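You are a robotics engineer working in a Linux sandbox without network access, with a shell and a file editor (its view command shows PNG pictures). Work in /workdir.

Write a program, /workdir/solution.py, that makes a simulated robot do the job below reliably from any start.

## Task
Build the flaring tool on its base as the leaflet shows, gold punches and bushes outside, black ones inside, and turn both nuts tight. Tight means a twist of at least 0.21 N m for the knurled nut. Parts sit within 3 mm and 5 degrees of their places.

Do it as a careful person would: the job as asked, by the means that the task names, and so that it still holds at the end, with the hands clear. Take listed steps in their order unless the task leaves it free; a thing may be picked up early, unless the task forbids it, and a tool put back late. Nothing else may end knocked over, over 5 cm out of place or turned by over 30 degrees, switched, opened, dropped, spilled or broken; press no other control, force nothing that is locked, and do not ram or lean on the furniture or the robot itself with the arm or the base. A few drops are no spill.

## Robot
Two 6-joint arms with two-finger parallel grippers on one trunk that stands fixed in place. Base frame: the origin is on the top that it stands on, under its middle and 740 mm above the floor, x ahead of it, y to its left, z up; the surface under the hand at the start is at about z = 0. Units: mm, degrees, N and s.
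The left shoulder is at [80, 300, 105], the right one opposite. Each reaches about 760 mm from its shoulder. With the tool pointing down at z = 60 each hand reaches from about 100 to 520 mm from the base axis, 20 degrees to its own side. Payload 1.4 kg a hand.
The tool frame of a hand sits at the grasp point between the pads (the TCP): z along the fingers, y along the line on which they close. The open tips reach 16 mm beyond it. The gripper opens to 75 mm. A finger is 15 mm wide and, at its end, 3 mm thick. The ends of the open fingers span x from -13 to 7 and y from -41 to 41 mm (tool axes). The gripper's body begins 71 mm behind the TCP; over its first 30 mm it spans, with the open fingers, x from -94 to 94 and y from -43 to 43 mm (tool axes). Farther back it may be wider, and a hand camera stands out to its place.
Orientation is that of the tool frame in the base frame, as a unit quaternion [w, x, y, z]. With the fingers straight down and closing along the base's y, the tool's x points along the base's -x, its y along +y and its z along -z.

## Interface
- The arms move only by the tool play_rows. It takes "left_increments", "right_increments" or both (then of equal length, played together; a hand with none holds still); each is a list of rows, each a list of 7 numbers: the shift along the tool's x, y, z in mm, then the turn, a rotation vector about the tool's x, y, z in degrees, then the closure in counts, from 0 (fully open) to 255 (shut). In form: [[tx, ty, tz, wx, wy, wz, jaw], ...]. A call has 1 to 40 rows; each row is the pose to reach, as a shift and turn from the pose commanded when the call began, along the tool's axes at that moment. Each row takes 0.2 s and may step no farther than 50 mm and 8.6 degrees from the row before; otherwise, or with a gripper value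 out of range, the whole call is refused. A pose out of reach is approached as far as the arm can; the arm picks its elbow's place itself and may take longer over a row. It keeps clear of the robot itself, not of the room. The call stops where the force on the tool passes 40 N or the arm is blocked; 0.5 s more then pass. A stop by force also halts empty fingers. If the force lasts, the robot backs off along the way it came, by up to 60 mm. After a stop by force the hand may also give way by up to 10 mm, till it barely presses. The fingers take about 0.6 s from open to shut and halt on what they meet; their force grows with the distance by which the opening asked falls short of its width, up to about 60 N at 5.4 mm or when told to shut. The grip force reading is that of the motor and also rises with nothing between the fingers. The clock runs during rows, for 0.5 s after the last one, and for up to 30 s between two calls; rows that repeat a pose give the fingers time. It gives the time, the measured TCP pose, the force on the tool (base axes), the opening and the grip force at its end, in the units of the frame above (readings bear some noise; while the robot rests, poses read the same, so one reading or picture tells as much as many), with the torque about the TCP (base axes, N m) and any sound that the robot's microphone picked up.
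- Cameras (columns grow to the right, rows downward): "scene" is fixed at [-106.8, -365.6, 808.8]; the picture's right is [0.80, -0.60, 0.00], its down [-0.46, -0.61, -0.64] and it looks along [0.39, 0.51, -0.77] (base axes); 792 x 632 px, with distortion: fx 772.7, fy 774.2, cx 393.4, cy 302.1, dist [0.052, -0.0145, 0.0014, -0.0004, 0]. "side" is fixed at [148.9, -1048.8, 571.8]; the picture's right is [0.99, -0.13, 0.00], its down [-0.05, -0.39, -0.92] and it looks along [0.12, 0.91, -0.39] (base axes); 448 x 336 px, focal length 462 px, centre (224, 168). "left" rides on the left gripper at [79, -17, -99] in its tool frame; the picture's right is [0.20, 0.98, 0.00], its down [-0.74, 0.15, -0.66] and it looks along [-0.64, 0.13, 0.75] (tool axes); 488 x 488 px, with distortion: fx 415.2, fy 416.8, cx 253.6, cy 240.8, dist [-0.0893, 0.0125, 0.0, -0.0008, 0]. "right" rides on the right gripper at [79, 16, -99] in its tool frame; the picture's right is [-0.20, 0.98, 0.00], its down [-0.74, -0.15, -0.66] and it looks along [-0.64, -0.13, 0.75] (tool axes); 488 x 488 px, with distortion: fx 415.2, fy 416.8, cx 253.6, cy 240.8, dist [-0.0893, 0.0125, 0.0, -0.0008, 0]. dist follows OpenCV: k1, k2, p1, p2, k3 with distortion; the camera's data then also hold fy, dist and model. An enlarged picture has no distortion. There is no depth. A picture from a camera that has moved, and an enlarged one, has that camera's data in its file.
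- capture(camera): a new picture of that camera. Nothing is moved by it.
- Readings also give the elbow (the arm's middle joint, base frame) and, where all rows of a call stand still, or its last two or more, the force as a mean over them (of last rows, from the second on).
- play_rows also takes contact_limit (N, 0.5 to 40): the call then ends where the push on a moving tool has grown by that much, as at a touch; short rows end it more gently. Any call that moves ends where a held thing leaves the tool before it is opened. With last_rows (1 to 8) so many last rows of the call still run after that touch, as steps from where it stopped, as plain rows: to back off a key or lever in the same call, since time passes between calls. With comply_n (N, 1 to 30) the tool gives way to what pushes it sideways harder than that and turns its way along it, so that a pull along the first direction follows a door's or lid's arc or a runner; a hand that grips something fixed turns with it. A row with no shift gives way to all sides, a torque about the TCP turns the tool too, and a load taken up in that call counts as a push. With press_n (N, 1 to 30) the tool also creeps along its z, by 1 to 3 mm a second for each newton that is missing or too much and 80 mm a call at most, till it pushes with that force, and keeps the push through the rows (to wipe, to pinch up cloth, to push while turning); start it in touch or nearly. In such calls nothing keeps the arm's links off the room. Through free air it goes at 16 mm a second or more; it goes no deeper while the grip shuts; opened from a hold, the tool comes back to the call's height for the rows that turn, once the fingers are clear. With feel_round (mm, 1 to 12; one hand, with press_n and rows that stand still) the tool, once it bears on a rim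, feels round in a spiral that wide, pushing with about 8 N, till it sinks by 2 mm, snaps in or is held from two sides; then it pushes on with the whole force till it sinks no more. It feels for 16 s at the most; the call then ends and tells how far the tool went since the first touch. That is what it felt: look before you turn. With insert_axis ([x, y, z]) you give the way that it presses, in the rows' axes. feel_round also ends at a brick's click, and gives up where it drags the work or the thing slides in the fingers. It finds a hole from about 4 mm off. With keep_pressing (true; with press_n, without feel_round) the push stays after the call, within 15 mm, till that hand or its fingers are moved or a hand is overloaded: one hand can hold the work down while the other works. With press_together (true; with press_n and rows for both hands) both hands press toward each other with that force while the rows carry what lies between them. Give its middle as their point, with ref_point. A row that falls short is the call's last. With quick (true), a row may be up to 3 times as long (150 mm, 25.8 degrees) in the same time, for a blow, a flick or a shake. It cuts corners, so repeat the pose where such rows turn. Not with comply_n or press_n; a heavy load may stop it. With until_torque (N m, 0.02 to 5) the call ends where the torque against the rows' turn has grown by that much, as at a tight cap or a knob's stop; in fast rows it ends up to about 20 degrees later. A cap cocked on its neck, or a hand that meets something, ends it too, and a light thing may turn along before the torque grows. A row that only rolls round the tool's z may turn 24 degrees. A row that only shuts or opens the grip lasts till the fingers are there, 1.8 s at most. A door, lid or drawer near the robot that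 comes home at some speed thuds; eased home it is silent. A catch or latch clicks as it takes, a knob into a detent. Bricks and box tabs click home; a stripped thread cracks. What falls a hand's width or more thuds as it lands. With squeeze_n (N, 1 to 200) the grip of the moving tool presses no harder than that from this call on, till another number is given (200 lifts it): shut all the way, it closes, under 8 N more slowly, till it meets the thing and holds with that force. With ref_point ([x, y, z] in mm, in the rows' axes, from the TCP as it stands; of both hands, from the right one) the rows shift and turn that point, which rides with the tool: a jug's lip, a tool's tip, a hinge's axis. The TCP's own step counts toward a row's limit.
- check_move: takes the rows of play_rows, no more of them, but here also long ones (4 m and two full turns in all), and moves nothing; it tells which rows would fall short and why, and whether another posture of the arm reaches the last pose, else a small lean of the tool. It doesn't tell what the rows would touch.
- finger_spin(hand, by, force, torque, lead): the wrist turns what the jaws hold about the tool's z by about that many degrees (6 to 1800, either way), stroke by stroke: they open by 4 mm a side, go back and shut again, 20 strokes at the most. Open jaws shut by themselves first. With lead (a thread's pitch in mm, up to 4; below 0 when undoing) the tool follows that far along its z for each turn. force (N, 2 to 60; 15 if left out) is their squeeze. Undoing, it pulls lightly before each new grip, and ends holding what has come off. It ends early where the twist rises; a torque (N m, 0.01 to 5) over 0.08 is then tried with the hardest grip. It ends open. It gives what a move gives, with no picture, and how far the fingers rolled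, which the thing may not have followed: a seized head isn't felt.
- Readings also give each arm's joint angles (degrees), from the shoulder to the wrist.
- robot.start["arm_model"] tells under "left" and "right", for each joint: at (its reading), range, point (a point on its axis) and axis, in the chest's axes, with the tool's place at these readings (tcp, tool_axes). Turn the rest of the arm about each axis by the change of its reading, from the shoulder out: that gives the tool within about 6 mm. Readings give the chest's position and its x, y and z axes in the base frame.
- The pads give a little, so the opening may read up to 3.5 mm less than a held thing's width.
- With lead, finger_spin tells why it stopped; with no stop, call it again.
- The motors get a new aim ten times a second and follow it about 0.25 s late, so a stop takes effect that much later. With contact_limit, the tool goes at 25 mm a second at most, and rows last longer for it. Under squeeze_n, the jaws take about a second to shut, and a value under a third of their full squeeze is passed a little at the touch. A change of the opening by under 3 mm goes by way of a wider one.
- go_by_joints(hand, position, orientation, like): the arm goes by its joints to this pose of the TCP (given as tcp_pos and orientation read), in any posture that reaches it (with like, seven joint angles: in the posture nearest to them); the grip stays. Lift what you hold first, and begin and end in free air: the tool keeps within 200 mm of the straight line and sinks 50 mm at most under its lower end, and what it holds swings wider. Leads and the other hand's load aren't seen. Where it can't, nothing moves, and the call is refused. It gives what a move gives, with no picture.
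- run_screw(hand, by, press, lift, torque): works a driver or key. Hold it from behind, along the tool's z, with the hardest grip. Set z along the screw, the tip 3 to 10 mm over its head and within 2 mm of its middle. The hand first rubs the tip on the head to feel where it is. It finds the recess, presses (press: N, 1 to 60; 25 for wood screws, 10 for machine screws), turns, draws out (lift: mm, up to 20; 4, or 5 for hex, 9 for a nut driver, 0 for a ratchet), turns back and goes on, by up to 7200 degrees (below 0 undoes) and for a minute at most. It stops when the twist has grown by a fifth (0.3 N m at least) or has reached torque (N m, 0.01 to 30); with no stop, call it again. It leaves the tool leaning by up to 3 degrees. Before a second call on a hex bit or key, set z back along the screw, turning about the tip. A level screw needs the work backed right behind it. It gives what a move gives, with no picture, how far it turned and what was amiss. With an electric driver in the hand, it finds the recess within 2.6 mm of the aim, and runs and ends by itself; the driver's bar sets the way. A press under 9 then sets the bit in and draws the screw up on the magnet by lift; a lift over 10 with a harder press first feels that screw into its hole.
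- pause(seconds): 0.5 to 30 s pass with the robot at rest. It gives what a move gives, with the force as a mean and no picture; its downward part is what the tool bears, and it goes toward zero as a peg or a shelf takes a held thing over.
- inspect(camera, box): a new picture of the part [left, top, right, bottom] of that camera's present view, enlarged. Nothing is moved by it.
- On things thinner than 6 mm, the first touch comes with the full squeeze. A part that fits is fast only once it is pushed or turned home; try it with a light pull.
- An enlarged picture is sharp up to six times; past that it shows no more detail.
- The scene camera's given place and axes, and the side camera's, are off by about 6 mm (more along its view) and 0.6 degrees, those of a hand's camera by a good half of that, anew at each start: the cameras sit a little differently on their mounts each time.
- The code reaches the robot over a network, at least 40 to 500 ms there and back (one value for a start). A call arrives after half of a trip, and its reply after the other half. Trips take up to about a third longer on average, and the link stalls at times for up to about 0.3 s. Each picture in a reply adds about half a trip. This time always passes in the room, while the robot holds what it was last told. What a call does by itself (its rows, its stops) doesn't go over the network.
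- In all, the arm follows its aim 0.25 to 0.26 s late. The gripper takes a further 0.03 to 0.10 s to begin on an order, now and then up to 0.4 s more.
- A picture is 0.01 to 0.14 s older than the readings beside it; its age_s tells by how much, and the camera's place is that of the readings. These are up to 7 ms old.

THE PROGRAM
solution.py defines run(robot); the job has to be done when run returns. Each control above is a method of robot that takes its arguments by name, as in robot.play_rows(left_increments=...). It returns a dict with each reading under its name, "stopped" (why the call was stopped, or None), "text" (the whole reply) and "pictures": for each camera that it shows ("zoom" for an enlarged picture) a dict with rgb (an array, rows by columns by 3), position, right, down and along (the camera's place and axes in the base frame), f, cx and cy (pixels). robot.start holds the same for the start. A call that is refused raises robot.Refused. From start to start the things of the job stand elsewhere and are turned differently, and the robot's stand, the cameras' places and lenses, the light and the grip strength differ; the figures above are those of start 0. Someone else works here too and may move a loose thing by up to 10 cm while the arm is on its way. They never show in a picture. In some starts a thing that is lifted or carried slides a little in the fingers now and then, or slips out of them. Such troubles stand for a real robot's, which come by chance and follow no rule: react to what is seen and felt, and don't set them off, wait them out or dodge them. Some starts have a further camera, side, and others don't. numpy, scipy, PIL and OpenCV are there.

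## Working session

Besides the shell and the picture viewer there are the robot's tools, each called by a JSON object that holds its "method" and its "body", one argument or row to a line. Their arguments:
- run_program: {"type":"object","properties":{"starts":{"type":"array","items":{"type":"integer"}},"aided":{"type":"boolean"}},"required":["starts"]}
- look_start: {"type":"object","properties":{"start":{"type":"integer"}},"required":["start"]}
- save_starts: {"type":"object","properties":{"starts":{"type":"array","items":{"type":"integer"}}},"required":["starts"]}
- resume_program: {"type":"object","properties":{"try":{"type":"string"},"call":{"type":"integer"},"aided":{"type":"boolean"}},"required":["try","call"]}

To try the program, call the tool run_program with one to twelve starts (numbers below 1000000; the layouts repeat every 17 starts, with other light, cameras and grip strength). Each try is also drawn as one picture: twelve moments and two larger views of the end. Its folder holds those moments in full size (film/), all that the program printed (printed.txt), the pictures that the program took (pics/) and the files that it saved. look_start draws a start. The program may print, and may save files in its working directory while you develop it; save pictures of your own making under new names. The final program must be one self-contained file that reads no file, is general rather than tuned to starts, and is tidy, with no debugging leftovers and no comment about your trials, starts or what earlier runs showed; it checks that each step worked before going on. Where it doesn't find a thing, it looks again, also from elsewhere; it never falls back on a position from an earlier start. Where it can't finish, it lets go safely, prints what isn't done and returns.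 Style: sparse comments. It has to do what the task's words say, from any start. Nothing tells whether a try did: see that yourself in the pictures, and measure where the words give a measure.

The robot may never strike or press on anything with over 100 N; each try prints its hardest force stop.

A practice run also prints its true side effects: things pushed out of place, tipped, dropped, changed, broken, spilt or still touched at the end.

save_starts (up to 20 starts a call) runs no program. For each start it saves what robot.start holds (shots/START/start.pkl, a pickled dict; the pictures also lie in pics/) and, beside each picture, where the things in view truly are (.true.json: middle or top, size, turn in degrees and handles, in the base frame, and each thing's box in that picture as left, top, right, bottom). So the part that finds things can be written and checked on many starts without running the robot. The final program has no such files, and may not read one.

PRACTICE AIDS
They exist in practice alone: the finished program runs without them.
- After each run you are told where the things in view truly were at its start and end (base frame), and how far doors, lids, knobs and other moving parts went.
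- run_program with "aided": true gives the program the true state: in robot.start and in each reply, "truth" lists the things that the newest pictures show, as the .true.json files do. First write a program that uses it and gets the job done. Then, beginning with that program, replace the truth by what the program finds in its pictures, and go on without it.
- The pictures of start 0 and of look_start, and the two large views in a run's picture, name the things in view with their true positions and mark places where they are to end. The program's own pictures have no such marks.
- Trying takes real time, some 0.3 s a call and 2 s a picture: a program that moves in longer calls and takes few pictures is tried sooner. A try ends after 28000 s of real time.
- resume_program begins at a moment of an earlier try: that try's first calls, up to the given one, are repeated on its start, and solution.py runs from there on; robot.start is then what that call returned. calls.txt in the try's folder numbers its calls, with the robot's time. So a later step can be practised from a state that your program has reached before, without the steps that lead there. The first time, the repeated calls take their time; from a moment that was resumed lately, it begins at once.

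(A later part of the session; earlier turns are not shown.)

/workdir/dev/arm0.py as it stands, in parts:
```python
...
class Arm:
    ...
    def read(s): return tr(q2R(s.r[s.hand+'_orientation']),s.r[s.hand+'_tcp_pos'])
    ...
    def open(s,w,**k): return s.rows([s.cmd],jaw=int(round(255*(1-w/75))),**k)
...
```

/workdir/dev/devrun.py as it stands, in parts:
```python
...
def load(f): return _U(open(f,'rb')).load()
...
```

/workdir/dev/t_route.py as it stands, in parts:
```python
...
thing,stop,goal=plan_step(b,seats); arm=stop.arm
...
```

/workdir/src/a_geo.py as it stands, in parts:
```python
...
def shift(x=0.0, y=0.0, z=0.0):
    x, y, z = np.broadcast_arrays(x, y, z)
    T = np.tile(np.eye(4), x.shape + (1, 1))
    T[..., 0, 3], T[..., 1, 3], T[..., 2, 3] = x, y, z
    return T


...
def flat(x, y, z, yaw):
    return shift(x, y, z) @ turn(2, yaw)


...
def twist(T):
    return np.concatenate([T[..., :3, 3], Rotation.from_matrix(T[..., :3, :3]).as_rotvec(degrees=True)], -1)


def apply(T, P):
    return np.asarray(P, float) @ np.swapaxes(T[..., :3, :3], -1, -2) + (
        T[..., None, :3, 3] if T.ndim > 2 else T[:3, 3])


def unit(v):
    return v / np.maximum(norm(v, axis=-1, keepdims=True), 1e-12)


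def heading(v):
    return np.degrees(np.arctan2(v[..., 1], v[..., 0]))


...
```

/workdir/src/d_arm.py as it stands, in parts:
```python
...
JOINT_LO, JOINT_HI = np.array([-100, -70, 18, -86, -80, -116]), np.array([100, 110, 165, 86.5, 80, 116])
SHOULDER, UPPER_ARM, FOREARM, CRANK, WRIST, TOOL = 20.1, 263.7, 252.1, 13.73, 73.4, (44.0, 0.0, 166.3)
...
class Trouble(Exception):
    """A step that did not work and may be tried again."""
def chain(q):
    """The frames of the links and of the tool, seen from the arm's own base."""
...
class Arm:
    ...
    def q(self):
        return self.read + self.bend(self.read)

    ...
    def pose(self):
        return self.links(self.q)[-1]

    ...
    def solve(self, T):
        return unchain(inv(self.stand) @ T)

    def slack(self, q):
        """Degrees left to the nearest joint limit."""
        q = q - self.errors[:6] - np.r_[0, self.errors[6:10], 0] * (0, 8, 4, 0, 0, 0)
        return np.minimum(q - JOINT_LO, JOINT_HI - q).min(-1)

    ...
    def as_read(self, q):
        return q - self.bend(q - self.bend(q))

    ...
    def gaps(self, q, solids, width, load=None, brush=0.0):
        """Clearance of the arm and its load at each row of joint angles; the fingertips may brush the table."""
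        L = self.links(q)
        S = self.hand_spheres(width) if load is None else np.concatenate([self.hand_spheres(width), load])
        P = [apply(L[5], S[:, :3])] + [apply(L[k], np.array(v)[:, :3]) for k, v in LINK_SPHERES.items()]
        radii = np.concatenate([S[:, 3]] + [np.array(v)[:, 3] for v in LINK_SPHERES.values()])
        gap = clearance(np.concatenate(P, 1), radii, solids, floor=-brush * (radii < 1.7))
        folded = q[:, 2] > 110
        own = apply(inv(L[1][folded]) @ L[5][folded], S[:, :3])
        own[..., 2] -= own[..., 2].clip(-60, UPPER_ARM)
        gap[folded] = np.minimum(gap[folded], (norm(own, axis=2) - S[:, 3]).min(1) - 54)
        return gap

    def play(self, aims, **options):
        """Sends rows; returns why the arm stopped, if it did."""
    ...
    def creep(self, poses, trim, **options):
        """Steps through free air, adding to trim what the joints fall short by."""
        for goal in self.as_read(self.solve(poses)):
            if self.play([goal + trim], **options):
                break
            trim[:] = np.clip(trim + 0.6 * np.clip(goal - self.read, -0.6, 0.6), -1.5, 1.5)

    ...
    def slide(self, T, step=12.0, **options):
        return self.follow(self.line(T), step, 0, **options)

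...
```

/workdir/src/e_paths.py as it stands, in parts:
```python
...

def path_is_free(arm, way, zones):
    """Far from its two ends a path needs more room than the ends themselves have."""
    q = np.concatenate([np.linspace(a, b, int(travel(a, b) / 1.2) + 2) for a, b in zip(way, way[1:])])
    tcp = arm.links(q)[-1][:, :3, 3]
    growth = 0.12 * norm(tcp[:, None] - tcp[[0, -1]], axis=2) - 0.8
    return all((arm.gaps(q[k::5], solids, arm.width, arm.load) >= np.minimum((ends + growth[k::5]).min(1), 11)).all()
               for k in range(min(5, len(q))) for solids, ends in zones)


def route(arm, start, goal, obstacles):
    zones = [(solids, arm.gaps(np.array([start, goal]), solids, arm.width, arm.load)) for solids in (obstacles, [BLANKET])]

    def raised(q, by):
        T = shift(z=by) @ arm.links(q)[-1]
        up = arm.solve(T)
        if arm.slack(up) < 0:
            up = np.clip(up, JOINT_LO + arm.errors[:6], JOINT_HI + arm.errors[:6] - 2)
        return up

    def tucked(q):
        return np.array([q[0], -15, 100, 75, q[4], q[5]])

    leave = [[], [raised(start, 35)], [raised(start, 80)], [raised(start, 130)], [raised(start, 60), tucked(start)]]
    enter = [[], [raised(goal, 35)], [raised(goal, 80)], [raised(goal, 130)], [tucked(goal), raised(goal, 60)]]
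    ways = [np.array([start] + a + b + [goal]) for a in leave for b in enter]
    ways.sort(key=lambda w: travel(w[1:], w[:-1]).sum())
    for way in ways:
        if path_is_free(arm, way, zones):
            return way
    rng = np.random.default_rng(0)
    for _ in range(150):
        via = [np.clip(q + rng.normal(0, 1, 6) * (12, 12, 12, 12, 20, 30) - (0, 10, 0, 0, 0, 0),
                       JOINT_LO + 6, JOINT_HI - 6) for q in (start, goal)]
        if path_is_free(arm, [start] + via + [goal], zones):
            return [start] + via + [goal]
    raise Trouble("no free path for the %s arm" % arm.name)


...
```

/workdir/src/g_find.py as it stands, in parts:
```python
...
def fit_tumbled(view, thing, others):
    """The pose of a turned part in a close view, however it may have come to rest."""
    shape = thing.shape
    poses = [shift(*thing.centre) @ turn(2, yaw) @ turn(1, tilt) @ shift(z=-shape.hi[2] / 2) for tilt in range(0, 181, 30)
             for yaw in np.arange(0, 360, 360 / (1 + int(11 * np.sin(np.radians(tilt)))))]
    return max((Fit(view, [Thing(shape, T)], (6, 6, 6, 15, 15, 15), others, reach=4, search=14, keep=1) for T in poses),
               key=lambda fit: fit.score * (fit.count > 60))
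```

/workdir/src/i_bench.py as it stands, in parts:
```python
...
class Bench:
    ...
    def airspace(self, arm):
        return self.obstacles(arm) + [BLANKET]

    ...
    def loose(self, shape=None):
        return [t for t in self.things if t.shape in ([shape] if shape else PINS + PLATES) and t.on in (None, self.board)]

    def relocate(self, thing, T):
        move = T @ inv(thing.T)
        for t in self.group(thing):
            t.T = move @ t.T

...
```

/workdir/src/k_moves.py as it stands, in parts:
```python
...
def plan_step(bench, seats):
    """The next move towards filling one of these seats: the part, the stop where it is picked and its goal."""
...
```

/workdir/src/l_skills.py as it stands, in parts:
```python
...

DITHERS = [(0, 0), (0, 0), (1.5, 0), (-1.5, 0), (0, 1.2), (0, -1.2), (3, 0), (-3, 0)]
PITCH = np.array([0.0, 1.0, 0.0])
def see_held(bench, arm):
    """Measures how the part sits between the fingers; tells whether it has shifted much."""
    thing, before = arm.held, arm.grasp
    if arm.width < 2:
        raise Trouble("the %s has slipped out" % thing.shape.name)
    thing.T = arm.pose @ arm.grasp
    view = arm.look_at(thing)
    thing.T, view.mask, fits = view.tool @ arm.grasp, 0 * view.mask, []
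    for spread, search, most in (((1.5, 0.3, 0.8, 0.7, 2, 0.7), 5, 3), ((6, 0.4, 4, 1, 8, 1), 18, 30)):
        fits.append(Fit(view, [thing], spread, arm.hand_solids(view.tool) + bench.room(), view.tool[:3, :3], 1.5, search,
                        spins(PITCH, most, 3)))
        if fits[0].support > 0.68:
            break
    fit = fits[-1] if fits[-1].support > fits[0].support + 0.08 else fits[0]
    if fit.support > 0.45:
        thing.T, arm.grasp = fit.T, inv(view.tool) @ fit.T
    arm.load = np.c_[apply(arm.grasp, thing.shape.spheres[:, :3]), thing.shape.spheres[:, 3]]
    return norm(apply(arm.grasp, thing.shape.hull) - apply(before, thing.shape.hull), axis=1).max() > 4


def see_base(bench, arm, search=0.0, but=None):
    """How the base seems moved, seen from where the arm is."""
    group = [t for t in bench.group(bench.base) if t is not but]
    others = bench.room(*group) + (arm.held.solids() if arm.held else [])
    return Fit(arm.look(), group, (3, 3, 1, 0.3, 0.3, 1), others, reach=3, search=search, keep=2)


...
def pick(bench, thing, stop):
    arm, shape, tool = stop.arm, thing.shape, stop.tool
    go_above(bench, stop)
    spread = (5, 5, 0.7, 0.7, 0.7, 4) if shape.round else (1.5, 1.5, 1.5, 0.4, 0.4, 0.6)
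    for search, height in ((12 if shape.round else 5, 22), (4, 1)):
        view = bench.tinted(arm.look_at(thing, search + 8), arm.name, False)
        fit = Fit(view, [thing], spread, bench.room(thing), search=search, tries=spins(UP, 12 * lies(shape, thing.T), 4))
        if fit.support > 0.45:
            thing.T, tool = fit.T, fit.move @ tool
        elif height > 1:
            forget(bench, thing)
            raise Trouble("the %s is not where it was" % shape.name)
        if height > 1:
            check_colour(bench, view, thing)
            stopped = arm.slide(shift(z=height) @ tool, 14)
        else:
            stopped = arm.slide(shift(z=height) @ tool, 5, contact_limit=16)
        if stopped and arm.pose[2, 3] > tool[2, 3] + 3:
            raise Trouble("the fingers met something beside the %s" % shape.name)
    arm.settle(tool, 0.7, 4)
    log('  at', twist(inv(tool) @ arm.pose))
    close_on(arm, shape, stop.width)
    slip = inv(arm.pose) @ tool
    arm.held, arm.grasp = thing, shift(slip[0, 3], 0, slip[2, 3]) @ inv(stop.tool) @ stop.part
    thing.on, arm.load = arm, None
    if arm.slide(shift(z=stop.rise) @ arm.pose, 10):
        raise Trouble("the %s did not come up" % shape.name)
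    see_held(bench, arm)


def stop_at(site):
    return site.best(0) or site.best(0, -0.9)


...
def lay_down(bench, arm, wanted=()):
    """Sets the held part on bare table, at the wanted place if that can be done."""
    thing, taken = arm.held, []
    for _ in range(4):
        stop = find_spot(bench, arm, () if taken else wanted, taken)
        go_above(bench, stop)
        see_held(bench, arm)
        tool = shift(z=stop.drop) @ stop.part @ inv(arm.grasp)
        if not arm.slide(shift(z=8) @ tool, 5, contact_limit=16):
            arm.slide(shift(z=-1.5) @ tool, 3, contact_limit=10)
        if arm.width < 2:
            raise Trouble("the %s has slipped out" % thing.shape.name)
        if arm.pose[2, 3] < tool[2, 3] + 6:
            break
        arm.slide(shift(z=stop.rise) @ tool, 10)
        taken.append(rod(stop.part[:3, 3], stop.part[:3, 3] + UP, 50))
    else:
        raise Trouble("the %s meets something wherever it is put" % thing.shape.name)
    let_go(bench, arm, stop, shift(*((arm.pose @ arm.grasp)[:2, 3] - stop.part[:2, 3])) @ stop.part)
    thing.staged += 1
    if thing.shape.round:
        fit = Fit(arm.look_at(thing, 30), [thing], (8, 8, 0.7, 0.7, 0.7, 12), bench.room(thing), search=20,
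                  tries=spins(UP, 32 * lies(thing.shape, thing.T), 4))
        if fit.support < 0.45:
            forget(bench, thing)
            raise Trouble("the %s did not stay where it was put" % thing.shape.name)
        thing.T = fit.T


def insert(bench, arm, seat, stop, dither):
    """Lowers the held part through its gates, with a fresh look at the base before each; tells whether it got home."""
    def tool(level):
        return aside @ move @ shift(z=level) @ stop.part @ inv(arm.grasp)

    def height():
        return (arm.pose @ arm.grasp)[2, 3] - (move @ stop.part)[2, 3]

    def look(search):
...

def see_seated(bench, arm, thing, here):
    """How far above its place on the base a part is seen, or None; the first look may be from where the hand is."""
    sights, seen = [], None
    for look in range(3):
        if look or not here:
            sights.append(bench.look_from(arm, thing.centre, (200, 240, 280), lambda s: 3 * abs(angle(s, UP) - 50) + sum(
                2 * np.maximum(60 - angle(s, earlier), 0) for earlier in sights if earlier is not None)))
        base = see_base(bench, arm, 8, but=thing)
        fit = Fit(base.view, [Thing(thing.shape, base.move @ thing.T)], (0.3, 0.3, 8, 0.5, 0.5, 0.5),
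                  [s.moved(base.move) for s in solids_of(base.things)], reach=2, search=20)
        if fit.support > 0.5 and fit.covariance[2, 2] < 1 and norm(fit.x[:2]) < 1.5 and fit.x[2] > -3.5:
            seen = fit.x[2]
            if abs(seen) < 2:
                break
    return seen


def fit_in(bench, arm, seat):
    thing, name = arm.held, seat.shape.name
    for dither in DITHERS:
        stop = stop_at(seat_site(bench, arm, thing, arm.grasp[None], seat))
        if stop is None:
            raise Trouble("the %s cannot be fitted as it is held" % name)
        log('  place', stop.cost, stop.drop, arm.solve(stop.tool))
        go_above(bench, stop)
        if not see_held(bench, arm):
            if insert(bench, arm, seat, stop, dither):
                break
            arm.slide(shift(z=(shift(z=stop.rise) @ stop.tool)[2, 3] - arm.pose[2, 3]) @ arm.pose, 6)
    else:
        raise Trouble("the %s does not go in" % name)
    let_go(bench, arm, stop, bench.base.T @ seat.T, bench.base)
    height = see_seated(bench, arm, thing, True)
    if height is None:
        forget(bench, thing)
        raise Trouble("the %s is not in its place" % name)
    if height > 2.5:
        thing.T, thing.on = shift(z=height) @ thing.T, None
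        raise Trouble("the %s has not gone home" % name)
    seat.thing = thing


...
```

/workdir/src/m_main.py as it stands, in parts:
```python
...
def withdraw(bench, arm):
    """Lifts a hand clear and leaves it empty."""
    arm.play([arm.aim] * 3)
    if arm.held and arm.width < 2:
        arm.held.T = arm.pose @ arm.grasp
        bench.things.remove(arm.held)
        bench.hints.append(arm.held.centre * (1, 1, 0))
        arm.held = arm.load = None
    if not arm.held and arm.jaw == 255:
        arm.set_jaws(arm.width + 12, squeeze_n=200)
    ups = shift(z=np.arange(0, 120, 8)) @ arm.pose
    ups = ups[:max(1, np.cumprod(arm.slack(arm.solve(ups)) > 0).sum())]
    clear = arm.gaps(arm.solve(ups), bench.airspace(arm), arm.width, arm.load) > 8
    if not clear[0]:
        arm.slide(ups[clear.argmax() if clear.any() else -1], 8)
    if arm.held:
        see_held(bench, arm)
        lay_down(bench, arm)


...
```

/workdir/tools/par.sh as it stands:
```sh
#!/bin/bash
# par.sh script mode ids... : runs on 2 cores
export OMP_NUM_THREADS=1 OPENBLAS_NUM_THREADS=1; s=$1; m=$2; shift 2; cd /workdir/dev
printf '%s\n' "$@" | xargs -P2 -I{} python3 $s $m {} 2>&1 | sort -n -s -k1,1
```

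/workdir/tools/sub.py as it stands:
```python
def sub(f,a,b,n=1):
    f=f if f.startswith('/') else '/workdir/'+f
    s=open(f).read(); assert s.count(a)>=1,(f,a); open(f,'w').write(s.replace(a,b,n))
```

```bash
cd /workdir; cp -r src old/src_031b; PYTHONPATH=tools python3 - <<'E'
from sub import sub
sub('src/e_paths.py','''def path_is_free(arm, way, zones):
    """Far from its two ends a path needs more room than the ends themselves have."""''','''def path_is_free(arm, way, zones, room):
    """Far from its two ends a path needs more room than the ends themselves have."""''')
sub('src/e_paths.py','''np.minimum((ends + growth[k::5]).min(1), 11)).all()''','''np.minimum((ends + growth[k::5]).min(1), room)).all()''')
sub('src/e_paths.py','''    for way in ways:
        if path_is_free(arm, way, zones):
            return way
    rng = np.random.default_rng(0)
    for _ in range(150):
        via = [np.clip(q + rng.normal(0, 1, 6) * (12, 12, 12, 12, 20, 30) - (0, 10, 0, 0, 0, 0),
                       JOINT_LO + 6, JOINT_HI - 6) for q in (start, goal)]
        if path_is_free(arm, [start] + via + [goal], zones):
            return [start] + via + [goal]
''','''    jitter = np.random.default_rng(0).normal((0, -10, 0, 0, 0, 0), (12, 12, 12, 12, 20, 30), (150, 2, 6))
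    detours = [np.array([start, *via, goal]) for via in np.clip(jitter + [start, goal], JOINT_LO + 6, JOINT_HI - 6)]
    for room, options in ((11, ways), (7, ways + detours), (3, ways + detours)):
        for way in options:
            if path_is_free(arm, way, zones, room):
                return way
''')
sub('src/d_arm.py','''        own = apply(inv(L[1][folded]) @ L[5][folded], S[:, :3])
        own[..., 2] -= own[..., 2].clip(-60, UPPER_ARM)
        gap[folded] = np.minimum(gap[folded], (norm(own, axis=2) - S[:, 3]).min(1) - 54)''','''        L = chain(q[folded] - self.errors[:6])
        own = apply(inv(L[1]) @ L[5], S[:, :3])
        own[..., 2] -= own[..., 2].clip(-60, UPPER_ARM)
        gap[folded] = np.minimum(gap[folded], (norm(own, axis=2) - S[:, 3]).min(1) - 59)''')

sub('src/l_skills.py','''DITHERS = [(0, 0), (0, 0), (1.5, 0), (-1.5, 0), (0, 1.2), (0, -1.2), (3, 0), (-3, 0)]''','''DITHERS = [(0, 0), (1.3, 0), (-1.3, 0), (0, 1.2), (0, -1.2), (2.6, 0), (-2.6, 0)]''')
sub('src/l_skills.py','''        if fit.support > 0.45:
            thing.T, tool = fit.T, fit.move @ tool
''','''        if shape.round and height > 1 and fit.support < 0.55:
            tumbled = fit_tumbled(view, thing, bench.room(thing))
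            if tumbled.support > max(0.6, fit.support + 0.15):
                thing.T = tumbled.T
                raise Trouble("the %s has tumbled" % shape.name)
        if fit.support > 0.45:
            thing.T, tool = fit.T, fit.move @ tool
''')
sub('src/l_skills.py','''    log('  at', twist(inv(tool) @ arm.pose))
''','''    log('  at', twist(inv(tool) @ arm.pose))
    if arm.pose[2, 3] > tool[2, 3] + 1.2:
        arm.slide(shift(z=0.5) @ arm.pose, 3)
''')
s=open('src/l_skills.py').read()
a=s.index('def insert('); b=s.index('def see_seated(')
s=s[:a]+'''def insert(bench, arm, seat, stop):
    """Lowers the held part through its gates, with a fresh look at the base before each; tells whether it got home."""
    def tool(level):
        return shift(*aside) @ move @ shift(z=level) @ stop.part @ inv(arm.grasp)

    def height():
        return (arm.pose @ arm.grasp)[2, 3] - (move @ stop.part)[2, 3]

    def look(search):
        arm.held.T = arm.pose @ arm.grasp
        fit = see_base(bench, arm, search)
        if fit.support < 0.4:
            raise Trouble("the base is not where it was")
        return fit.move

    def push(goal):
        """The joints' friction may pass for a touch, so it goes on for as long as the part does."""
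        before, stopped = np.inf, True
        while stopped and goal + 3.5 < height() < before - 4:
            before = height()
            levels = np.linspace(before, goal, int((before - goal) / 3) + 2)[1:]
            stopped = arm.play(list(arm.as_read(arm.solve(tool(levels))) + trim), contact_limit=18)
            log('  push', round(goal, 1), round(height(), 1), (arm.pose - tool(goal))[:2, 3], arm.reply[arm.name + '_contact_force'])

    def peck(gate, dither):
        """A slanting hand gives way forward under a push, so a punch is aimed a little short."""
        across, forward = unit(arm.pose[:2, 1]), arm.pose[:2, 2]
        back = across[::-1] * (1, -1) * np.sign(across[::-1] * (-1, 1) @ forward + 1e-9)
        aside[:] = dither[0] * back + dither[1] * across - 1.3 * forward * (seat.shape in PUNCH.values())
        if height() < gate + 2:
            arm.play([arm.as_read(arm.solve(tool(gate + 5))) + trim] * 2)
        arm.creep(tool(gate + np.array([3, 2, 1])), trim, contact_limit=16)
        log('  at gate', gate, dither, round(height() - gate, 1), (arm.pose - tool(gate))[:2, 3], trim)
        push(max(gate - 10, stop.drop - 1.5))
        return height() < max(gate - 4.5, stop.drop + 2)

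    trim, aside, move = np.zeros(6), np.zeros(2), look(10)
    for gate in seat.gates:
        arm.creep(tool(gate + np.array([7, 4.5] if height() > gate + 7 else [4.5])), trim, contact_limit=16)
        move = look(6)
        if not any(peck(gate, dither) for dither in DITHERS):
            return False
    push(stop.drop - 1.5)
    if norm(apply(move, bench.base.centre) - bench.base.centre) > 2.5:
        T = move @ bench.base.T
        bench.relocate(bench.base, flat(*T[:2, 3], 0, heading(T[:2, 0])))
    return True


'''+s[b:]
open('src/l_skills.py','w').write(s)
sub('src/l_skills.py','''    for dither in DITHERS:
        stop = stop_at(''','''    for _ in range(4):
        stop = stop_at(''')
sub('src/l_skills.py','insert(bench, arm, seat, stop, dither)','insert(bench, arm, seat, stop)')
E
cd dev; cat t_route.py; time python3 t_route.py 031_start53 231; sed -n '/== black punch/,$p' ../runs/031_start58/log.txt | tail -32 | cut -c1-330
```

```text
from benches import *
from m_main import *
b=load('/workdir/runs/%s/state/%s.pkl'%(sys.argv[1],sys.argv[2]))
for a in b.arms: a.read=a.rest.copy()
seats=[s for s in next(st for st in b.steps if any(not s.thing for s in st)) if not s.thing]
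thing,stop,goal=plan_step(b,seats); arm=stop.arm
arm.read=arm.as_read(arm.solve(shift(z=stop.rise)@stop.tool)); arm.held=thing; thing.on=arm; arm.grasp=inv(stop.tool)@stop.part
arm.reply=dict(arm.reply); arm.reply[arm.name+'_width']=thing.shape.width
arm.load=np.c_[apply(arm.grasp, thing.shape.spheres[:, :3]), thing.shape.spheres[:, 3]]
s2=stop_at(seat_site(b,arm,thing,arm.grasp[None],goal)); g=arm.solve(shift(z=s2.rise)@s2.tool)
obs=b.obstacles(arm)
print(arm.q,g,s2.rise)
for name,z in (('obs',obs),('blanket',[BLANKET])):
    print(name,arm.gaps(np.array([arm.q,g]),z,arm.width,arm.load))
    for up in (0,10,20,35,60,80,130):
        q=arm.solve(shift(z=up)@arm.links(g)[-1]); print('   up',up,arm.slack(q),arm.gaps(q[None],z,arm.width,arm.load))
try: print(route(arm,arm.q,g,obs))
except Trouble as e: print(e)
[-28.9   2.  116.3  47.6   0.4   1. ] [68.5 24.  86.5 57.6  8.2 37. ] 34.0
obs [12.   9.5]
   up 0 27.697902213320894 [9.5]
   up 10 25.513938010954526 [11.]
   up 20 23.299744712426936 [11.]
   up 35 19.91275212083505 [11.]
   up 60 14.04385502820233 [12.]
   up 80 9.066840459916719 [12.]
   up 130 -5.676194494625577 [12.]
blanket [ 7.5 12. ]
   up 0 27.697902213320894 [12.]
   up 10 25.513938010954526 [12.]
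   up 20 23.299744712426936 [12.]
   up 35 19.91275212083505 [12.]
   up 60 14.04385502820233 [12.]
   up 80 9.066840459916719 [12.]
   up 130 -5.676194494625577 [12.]
[[-28.9   2.  116.3  47.6   0.4   1. ]
 [ 68.3  24.9  66.9  76.2   8.1  36.8]
 [ 68.5  24.   86.5  57.6   8.2  37. ]]
1926 1333    fit#989 gold punch    sup 0.83 sc 0.39 n 298 [-0.   0.1 -0.2  0.  -0.3  0.1] [0.2 0.1 0.5]
1930 1339   at [ 0.8 -2.9  0.   0.6 -0.2 -0.6]
1933 1341   grip 10.5
1934 1342    TEXT 997 left hand out of reach, approached as far as the arm can: row 3 (row 3: the arm would meet the robot's body; short by 8.0 mm and 0.0 degrees) | left joints allow a turn about the tool's z of: [0.0, 0.0] [-38.7, -2.1, 0.0, 138.1, 70.2, 89.7, -35.4] [-39.6, -37.8, 0.0, 115.7, 71.8, 90.9, 2.5]
1934 1342 SETBACK the gold punch did not come up
1937 1344    TEXT 999 left hand out of reach, approached as far as the arm can: row 1 (row 1: the arm would meet the robot's body; short by 4.0 mm and 0.0 degrees) | left joints allow a turn about the tool's z of: [0.0, 0.0] [-38.6, -2.3, 0.0, 138.0, 70.4, 89.6, -35.4] [-39.6, -37.8, 0.0, 115.7, 71.8, 90.9, 2.5]
1937 1344    fit#1000 gold punch    sup 0.86 sc 0.50 n 199 [ 3.2  0.2  0.6  0.1 -5.1 -0.6] [0.3 0.1 0.3]
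1940 1344 SETBACK no free path for the left arm
1945 1349    TEXT 1002 left hand out of reach, approached as far as the arm can: row 1 (row 1: the arm would meet the robot's body; short by 4.0 mm and 0.0 degrees) | left joints allow a turn about the tool's z of: [0.0, 0.0] [-38.6, -2.3, 0.0, 138.0, 70.4, 89.6, -35.4] [-39.6, -37.8, 0.0, 115.7, 71.8, 90.9, 2.5]
1945 1349    fit#1003 gold punch    sup 0.92 sc 0.51 n 194 [-0.1 -0.   0.1 -0.  -0.1  0. ] [0.3 0.1 0.4]
1947 1349 SETBACK no free path for the left arm
1950 1352    TEXT 1005 left hand out of reach, approached as far as the arm can: row 1 (row 1: the arm would meet the robot's body; short by 4.0 mm and 0.0 degrees) | left joints allow a turn about the tool's z of: [0.0, 0.0] [-38.6, -2.3, 0.0, 138.0, 70.4, 89.6, -35.4] [-39.6, -37.8, 0.0, 115.7, 71.8, 90.9, 2.5]
1951 1352    fit#1006 gold punch    sup 0.88 sc 0.50 n 194 [-0.  -0.   0.  -0.  -0.   0.1] [0.3 0.1 0.4]
1953 1352 SETBACK no free path for the left arm
1957 1356    TEXT 1008 left hand out of reach, approached as far as the arm can: row 1 (row 1: the arm would meet the robot's body; short by 5.0 mm and 0.0 degrees) | left joints allow a turn about the tool's z of: [0.0, 0.0] [-38.6, -2.3, 0.0, 137.9, 70.4, 89.6, -35.4] [-39.6, -37.8, 0.0, 115.7, 71.8, 90.9, 2.5]
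1958 1356    fit#1009 gold punch    sup 0.87 sc 0.50 n 194 [-0.  -0.  -0.  -0.  -0.   0.1] [0.3 0.1 0.4]
1959 1356 SETBACK no free path for the left arm
1963 1360    TEXT 1011 left hand out of reach, approached as far as the arm can: row 1 (row 1: the arm would meet the robot's body; short by 4.0 mm and 0.0 degrees) | left joints allow a turn about the tool's z of: [0.0, 0.0] [-38.6, -2.3, 0.0, 137.9, 70.4, 89.6, -35.4] [-39.6, -37.8, 0.0, 115.7, 71.8, 90.9, 2.6]
1964 1360    fit#1012 gold punch    sup 0.90 sc 0.50 n 193 [-0.  -0.   0.  -0.  -0.   0.1] [0.3 0.1 0.4]
1965 1360 SETBACK no free path for the left arm
1968 1364    TEXT 1014 left hand out of reach, approached as far as the arm can: row 1 (row 1: the arm would meet the robot's body; short by 4.0 mm and 0.0 degrees) | left joints allow a turn about the tool's z of: [0.0, 0.0] [-38.6, -2.3, 0.0, 137.9, 70.4, 89.6, -35.4] [-39.6, -37.8, 0.0, 115.7, 71.8, 90.9, 2.6]
1969 1364    fit#1015 gold punch    sup 0.91 sc 0.50 n 193 [-0.  0.  0. -0. -0.  0.] [0.3 0.1 0.4]
1970 1364 SETBACK no free path for the left arm
1973 1367    TEXT 1017 left hand out of reach, approached as far as the arm can: row 1 (row 1: the arm would meet the robot's body; short by 4.0 mm and 0.0 degrees) | left joints allow a turn about the tool's z of: [0.0, 0.0] [-38.6, -2.3, 0.0, 137.9, 70.5, 89.6, -35.4] [-39.6, -37.8, 0.0, 115.7, 71.8, 90.9, 2.6]
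1974 1367    fit#1018 gold punch    sup 0.89 sc 0.52 n 192 [-0.  -0.   0.  -0.   0.   0.1] [0.3 0.1 0.4]
1976 1367 SETBACK no free path for the left arm
1981 1371    TEXT 1020 left hand out of reach, approached as far as the arm can: row 1 (row 1: the arm would meet the robot's body; short by 4.0 mm and 0.0 degrees) | left joints allow a turn about the tool's z of: [0.0, 0.0] [-38.6, -2.3, 0.0, 137.9, 70.5, 89.6, -35.4] [-39.6, -37.8, 0.0, 115.7, 71.9, 90.9, 2.6]
1981 1371    fit#1021 gold punch    sup 0.89 sc 0.51 n 191 [ 0. -0. -0. -0.  0.  0.] [0.3 0.1 0.4]
1983 1371 SETBACK no free path for the left arm
1986 1375    TEXT 1023 left hand out of reach, approached as far as the arm can: row 1 (row 1: the arm would meet the robot's body; short by 5.0 mm and 0.0 degrees) | left joints allow a turn about the tool's z of: [0.0, 0.0] [-38.6, -2.3, 0.0, 137.9, 70.5, 89.6, -35.4] [-39.6, -37.8, 0.0, 115.7, 71.9, 90.9, 2.6]
1986 1375    fit#1024 gold punch    sup 0.91 sc 0.52 n 191 [ 0. -0. -0. -0. -0.  0.] [0.3 0.1 0.4]
1994 1378 calls 1025
real	0m0.859s
user	0m0.903s
sys	0m0.086s
```

```bash
cd /workdir; PYTHONPATH=tools python3 - <<'E'
from sub import sub
sub('src/l_skills.py','''        """The joints' friction may pass for a touch, so it goes on for as long as the part does."""
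        before, stopped = np.inf, True
        while stopped and goal + 3.5 < height() < before - 4:
            before = height()
            levels = np.linspace(before, goal, int((before - goal) / 3) + 2)[1:]
''','''        """The joints' friction may pass for a touch, so one stop does not end it."""
        for _ in range(3):
            levels = np.linspace(height(), goal, int(abs(height() - goal) / 3) + 2)[1:]
''')
sub('src/l_skills.py','''arm.reply[arm.name + '_contact_force'])

    def peck''','''arm.reply[arm.name + '_contact_force'])
            if not stopped or height() < goal + 3.5:
                break

    def peck''')
sub('src/l_skills.py','''        across, forward = unit(arm.pose[:2, 1]), arm.pose[:2, 2]
        back = across[::-1] * (1, -1) * np.sign(across[::-1] * (-1, 1) @ forward + 1e-9)
        aside[:] = dither[0] * back + dither[1] * across - 1.3 * forward * (seat.shape in PUNCH.values())
''','''        x, y = unit(arm.pose[:2, 1])
        aside[:] = np.dot(dither, [(y, -x), (x, y)]) - 1.3 * arm.pose[:2, 2] * (seat.shape in PUNCH.values())
''')
sub('src/m_main.py','''    ups = shift(z=np.arange(0, 120, 8)) @ arm.pose
    ups = ups[:max(1, np.cumprod(arm.slack(arm.solve(ups)) > 0).sum())]
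    clear = arm.gaps(arm.solve(ups), bench.airspace(arm), arm.width, arm.load) > 8
    if not clear[0]:
        arm.slide(ups[clear.argmax() if clear.any() else -1], 8)
''','''    for way in (UP, UP + 0.7 * unit((arm.pose[:3, 3] - arm.axis) * (1, 1, 0))):
        ups = shift(*np.outer(way, np.arange(0, 120, 8))) @ arm.pose
        ups = ups[:max(1, np.cumprod(arm.slack(arm.solve(ups)) > 0).sum())]
        clear = arm.gaps(arm.solve(ups), bench.airspace(arm), arm.width, arm.load) > 8
        if clear[0] or arm.slide(ups[clear.argmax() if clear.any() else -1], 8) != "out of reach":
            break
''')
E
cat > dev/t_58.py <<'E'
from benches import *
from m_main import *
b=load('/workdir/runs/031_start58/state/984.pkl')
seats=[s for s in next(st for st in b.steps if any(not s.thing for s in st)) if not s.thing]
print([(t.shape.name,t.centre) for t in b.loose()])
t0=time.time(); thing,stop,goal=plan_step(b,seats); arm=stop.arm
print(thing.shape.name,thing.centre,arm.name,stop.cost,goal,arm.solve(stop.tool),twist(inv(stop.tool) @ stop.part @ shift(z=thing.shape.grip) @ DOWN),time.time()-t0)
for z in (0,10,25,50):
    q=arm.solve(shift(z=z)@stop.tool)[None]; print(z,arm.gaps(q,[],stop.width,brush=4))
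E
cd dev; python3 t_58.py; cd ..; time tools/par.sh t_plan.py all 0 1 2 3 4 5 6 7 8 9 10 11 12 13 14 15 16 | cut -c1-900
```

```text
[('nut', array([482.3, 289.1,  43. ])), ('nut', array([487.7, 445. ,  43. ])), ('backing plate', array([ 506.1, -237.5,   27.5])), ('gold punch', array([135.8, 375.9,   4.9]))]
nut [482.3 289.1  43. ] left 2.850722519389495 [[  1.   0.   0. 380.]
 [  0.   1.   0. 175.]
 [  0.   0.   1.   0.]
 [  0.   0.   0.   1.]] [-1.7 30.7 81.5 53.5  0.1  0.3] [-0.  0. 11.  0. 15.  0.] 2.5499989986419678
0 [12.]
10 [12.]
25 [12.]
50 [12.]
0 drag r lean -30 (263,106,148)>(195,102,177) 86>0 awk 0 t0 l240 l205 do:L0/2/2 do:L0/3/2 dipl:R-10/3/5 blbu:L-10/2/2 blbu:L-10/2/2 gobu:L-10/2/2 gobu:L-10/2/2 co:L15/3/11 co:L-15/2/14 sp:L-25/2/3 sp:L-25/3/4 pupl:L20/5/4 blpu:L60/7/10 gopu:L60/3/10 blpu:L55/15/8 gopu:L65/14/11 bapl:R30/8/5 nu:L-20/2/3 nu:L-25/2/3
1 clear die plate 8 clear black punch 13 clear gold punch 12 drag r lean -20 (474,-115,59)>(202,-89,-13) 707>26 awk 26 t11 r245 r240 do:L0/2/2 do:L0/2/3 dipl:R-10/2/4 blbu:L-10/2/2 blbu:L-15/2/2 gobu:L-10/2/2 gobu:L-15/2/3 co:L-15/2/13 co:L-20/2/14 sp:L-20/3/3 sp:L-30/2/3 pupl:R10/3/6 blpu:L-70/3/14 gopu:L50/8/7 gopu:L-80/9/19 blpu:L-85/9/23 bapl:R-5/3/5 nu:L-25/3/3 nu:L-25/2/3
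2 clear gold punch 13 clear gold punch 12 drag l lean -20 (377,119,90)>(205,59,14) 248>0 awk 0 t7 l240 l235 do:L0/3/2 do:L10/4/2 dipl:R-10/2/4 blbu:L-10/2/2 blbu:L-10/2/2 gobu:L-10/2/2 gobu:L-10/2/2 co:L15/3/11 co:L20/3/6 sp:L-20/3/3 sp:L-25/2/3 pupl:R-20/5/4 gopu:L55/8/9 blpu:R35/16/5 gopu:R-80/8/19 [blpu:L-120/16 (632,434,55)>(255,-50,-30) t2] blpu:R-65/4/12 bapl:R-7/14/6 nu:L-10/4/4 nu:L-20/3/3
3 clear punch plate 8 drag l lean -20 (433,155,74)>(216,-1,29) 419>53 drag l lean -20 (216,-1,29)>(218,12,42) 53>0 awk 0 t7 r245 l240 do:L0/2/2 do:L0/2/2 dipl:R-10/2/4 blbu:L0/2/2 blbu:L0/2/4 gobu:L0/2/2 gobu:L0/2/2 co:L15/3/8 co:L15/3/4 sp:L-20/2/3 sp:L-20/2/3 pupl:L5/2/6 blpu:R60/3/10 gopu:L50/8/10 blpu:L-50/11/9 gopu:L-70/9/16 bapl:R-15/3/3 nu:L-10/2/4 nu:L-10/3/3
4 drag r lean -15 (430,-171,-2)>(195,-100,-19) 458>30 awk 30 t0 r245 r245 do:L15/4/3 do:L5/2/4 dipl:L-20/4/5 blbu:L-15/2/2 blbu:L-15/2/2 gobu:L-10/2/2 gobu:L-15/2/3 co:R20/7/5 co:L-15/2/13 sp:L-20/2/3 sp:L-30/2/3 pupl:R-11/2/3 gopu:R45/9/7 gopu:L-50/8/9 blpu:L-75/4/16 blpu:R-50/13/9 bapl:R0/2/4 nu:L-20/2/3 nu:L-25/2/3
5 drag r lean -20 (272,43,176)>(160,-42,-139) 144>25 awk 25 t0 l240 r245 do:L0/2/2 do:L-40/3/3 dipl:R-10/2/4 blbu:L0/2/2 blbu:L-5/2/2 gobu:L0/2/2 gobu:L0/2/2 co:L15/3/4 co:L15/3/9 sp:L-20/2/3 sp:L-20/2/3 pupl:R-10/2/3 gopu:L-50/8/7 blpu:R55/20/8 gopu:L50/32/10 [blpu:L-95/2 (141,108,-134)>(330,50,59) t11] blpu:L-70/2/18 bapl:R-10/4/3 nu:L-10/4/3 nu:L-15/2/3
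6 drag r lean -20 (312,92,77)>(263,36,52) 111>4 awk 4 t0 r240 l235 do:L0/3/2 do:L0/4/2 dipl:R-15/4/4 blbu:L-10/2/2 blbu:L-5/2/2 gobu:L-10/2/2 gobu:L-5/2/2 co:L15/3/5 co:L20/3/4 sp:L-20/2/3 sp:L-20/2/3 pupl:R-15/3/3 blpu:L45/10/7 blpu:R55/5/10 gopu:R-65/4/12 gopu:R60/15/10 bapl:R-15/3/3 nu:L-10/2/4 nu:L-10/3/3
7 clear gold punch 14 drag l lean -25 (457,50,97)>(211,41,-171) 643>35 awk 35 t5 l95 l240 do:L0/5/2 do:L0/2/2 dipl:R-10/3/4 blbu:L-10/2/2 blbu:L-10/2/2 gobu:L-10/2/2 gobu:L-10/2/2 co:L15/3/9 co:L-20/2/13 sp:L-25/2/3 sp:L-25/2/3 pupl:R-15/3/3 blpu:L50/8/8 gopu:L55/10/9 [blpu:L-100/8 (474,209,42)>(230,-75,0) t7] blpu:R-65/4/12 [nu:L-10/4 (482,287,-2)>(355,175,0) t2] [nu:L0/2 (355,175,0)>(405,150,0) t4] [nu:L-20/3 (489,443,-2)>(330,175,0) t2] [nu:L-10/2 (330,175,0)>(130,-100,0) t4] [nu:L0/2 (405,150,0)>(355,175,0) t4] [nu:L0/2 (355,175,0)>(380,150,0) t4] [nu:L0/2 (380,150,0)>(380,175,0) t4] [nu:L0/2 (380,175,0)>(380,175,0) t4] [nu:L0/2 (380,175,0)>(355,175,0) t5] [nu:R0/1 (130,-100,0)>(330,-450,0) t4] LOOP bapl:R-15/4/3 nu:L-15/2/3 nu:R-10/2/3
8 clear die plate 9 drag r lean -30 (494,-76,104)>(234,-73,-172) 863>72 drag r lean -15 (234,-73,-172)>(185,-79,-172) 72>9 awk 9 t6 r240 r235 do:L5/3/4 do:L0/3/3 dipl:R-10/3/4 blbu:L-15/2/2 blbu:L-15/2/3 gobu:L-15/2/4 gobu:L-10/2/3 co:L-20/2/13 co:L-20/3/13 sp:L-30/3/3 sp:L-25/3/3 pupl:R-15/3/4 blpu:L-50/7/9 gopu:L-70/5/15 gopu:R-70/5/16 blpu:L-55/16/10 bapl:R20/3/4 nu:L-30/3/3 nu:L-20/3/3
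9 clear die plate 9 drag l lean -20 (391,208,93)>(215,20,39) 197>0 awk 0 t4 l240 l240 do:L5/5/3 do:L0/3/2 dipl:R-10/2/4 blbu:L-10/2/2 blbu:L-10/2/2 gobu:L-10/2/2 gobu:L-10/2/2 co:L15/3/9 co:L15/3/4 sp:L-20/2/3 sp:L-20/2/3 pupl:R-15/3/3 blpu:L-20/3/4 gopu:R40/12/5 gopu:L50/10/11 blpu:L-75/3/21 bapl:R-15/3/3 nu:L-10/3/4 nu:L-20/2/3
10 drag l lean -20 (359,113,49)>(215,70,13) 194>0 awk 0 t0 l245 l235 do:L0/2/2 do:L0/2/2 dipl:R-10/2/4 blbu:L-5/2/2 blbu:L-5/2/2 gobu:L-5/2/2 gobu:L0/2/2 co:L15/3/10 co:L15/3/6 sp:L-20/2/3 sp:L-20/2/3 pupl:L-15/3/4 gopu:L45/9/7 gopu:L50/9/7 blpu:L-50/14/8 [blpu:L80/32 (537,425,124)>(254,-50,180) t5] blpu:L-55/6/11 bapl:R-14/4/3 nu:L-10/3/3 nu:L-20/2/3
11 clear die plate 8 clear black punch 12 drag r lean -25 (478,-100,106)>(207,-61,-179) 759>31 awk 31 t8 r235 r240 do:L0/2/3 do:L5/4/2 dipl:R-10/2/4 blbu:L-10/2/2 blbu:L-10/2/2 gobu:L-10/2/3 gobu:L-10/2/2 co:L-15/2/13 co:L-20/2/13 sp:L-25/2/3 sp:L-20/2/3 pupl:R20/3/5 blpu:R50/7/7 gopu:L-50/8/8 gopu:R50/12/7 blpu:R-70/6/19 bapl:R0/3/4 nu:L-25/2/3 nu:L-10/3/4
12 clear dowel 5 drag l lean -25 (463,-45,102)>(195,55,167) 695>36 awk 36 t4 l240 l240 do:R0/2/2 do:L0/2/2 dipl:L-35/7/8 blbu:L-5/2/2 blbu:L-5/2/2 gobu:L-5/2/3 gobu:L-5/2/2 co:L-15/2/13 co:L-15/2/13 sp:L-20/2/3 sp:L-20/2/3 pupl:R10/2/7 gopu:L60/4/10 blpu:L60/11/10 gopu:L-75/8/22 blpu:L-65/22/13 bapl:R10/3/6 nu:L-10/3/3 nu:L-10/3/3
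13 clear punch plate 8 drag r lean -25 (518,-135,93)>(275,-174,2) 903>142 clear punch plate 8 drag r lean -20 (275,-174,2)>(181,-24,-62) 142>11 awk 11 t7 l245 r240 do:L0/6/2 do:L-40/3/4 dipl:R-5/2/2 blbu:L-10/2/2 blbu:L-10/2/2 gobu:L-5/2/2 gobu:L-10/2/2 co:L-15/2/13 co:L-20/2/13 sp:L-20/3/3 sp:L-25/2/3 pupl:L-15/2/3 gopu:L60/4/10 gopu:R35/15/5 blpu:L-80/12/21 [blpu:L-110/7 (490,31,27)>(305,0,-59) t6] blpu:R-50/6/9 bapl:R-31/9/5 nu:L-20/3/3 nu:L-25/2/3
14 awk 0 t0 l240 l240 do:L0/2/2 do:L0/2/2 dipl:R-10/2/4 blbu:L0/2/2 blbu:L0/2/3 gobu:L0/2/2 gobu:L0/2/2 co:L15/3/8 co:L15/3/4 sp:L-20/2/3 sp:L-20/2/3 pupl:R-15/2/3 gopu:L-75/5/18 blpu:L-80/7/23 [blpu:L70/16 (625,371,-110)>(330,450,150) t5] blpu:L-50/6/9 [gopu:L85/7 (550,353,-73)>(355,450,150) t6] gopu:L-50/7/9 bapl:R-20/4/3 nu:L-10/3/3 nu:L-10/3/3
15 clear punch plate 8 clear die plate 7 drag l lean -20 (454,166,-85)>(249,-3,-148) 506>94 drag l lean -20 (249,-3,-148)>(244,16,-125) 94>0 awk 0 t9 l235 r240 do:L0/2/2 do:L0/2/2 dipl:R-10/2/4 blbu:L10/7/4 gobu:L5/5/2 gobu:L0/3/2 [blbu:L20/14 (158,296,-5)>(155,50,0) t6] blbu:L-5/2/5 co:L15/3/4 co:L15/3/7 sp:L-20/2/3 sp:L-20/2/3 pupl:L10/2/5 blpu:L-50/8/9 blpu:R60/3/10 gopu:L40/11/6 gopu:L-50/13/9 bapl:R-30/11/3 nu:L-10/2/3 nu:L-10/2/4
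16 drag l lean -25 (262,56,14)>(256,72,37) 77>0 awk 0 t0 l240 l240 do:L-40/5/4 do:L0/2/2 dipl:R-10/2/4 blbu:L-10/2/2 blbu:L-10/2/2 gobu:L-10/2/2 gobu:L-10/2/2 co:L20/3/5 co:L20/4/4 sp:L-25/3/3 sp:L-25/3/3 pupl:R-20/4/3 blpu:L45/12/8 gopu:L-70/4/15 blpu:L-55/14/10 gopu:L-80/22/23 bapl:R-25/5/3 nu:L-20/3/3 nu:L-25/3/3
real	3m9.741s
user	5m56.635s
sys	0m9.657s
```

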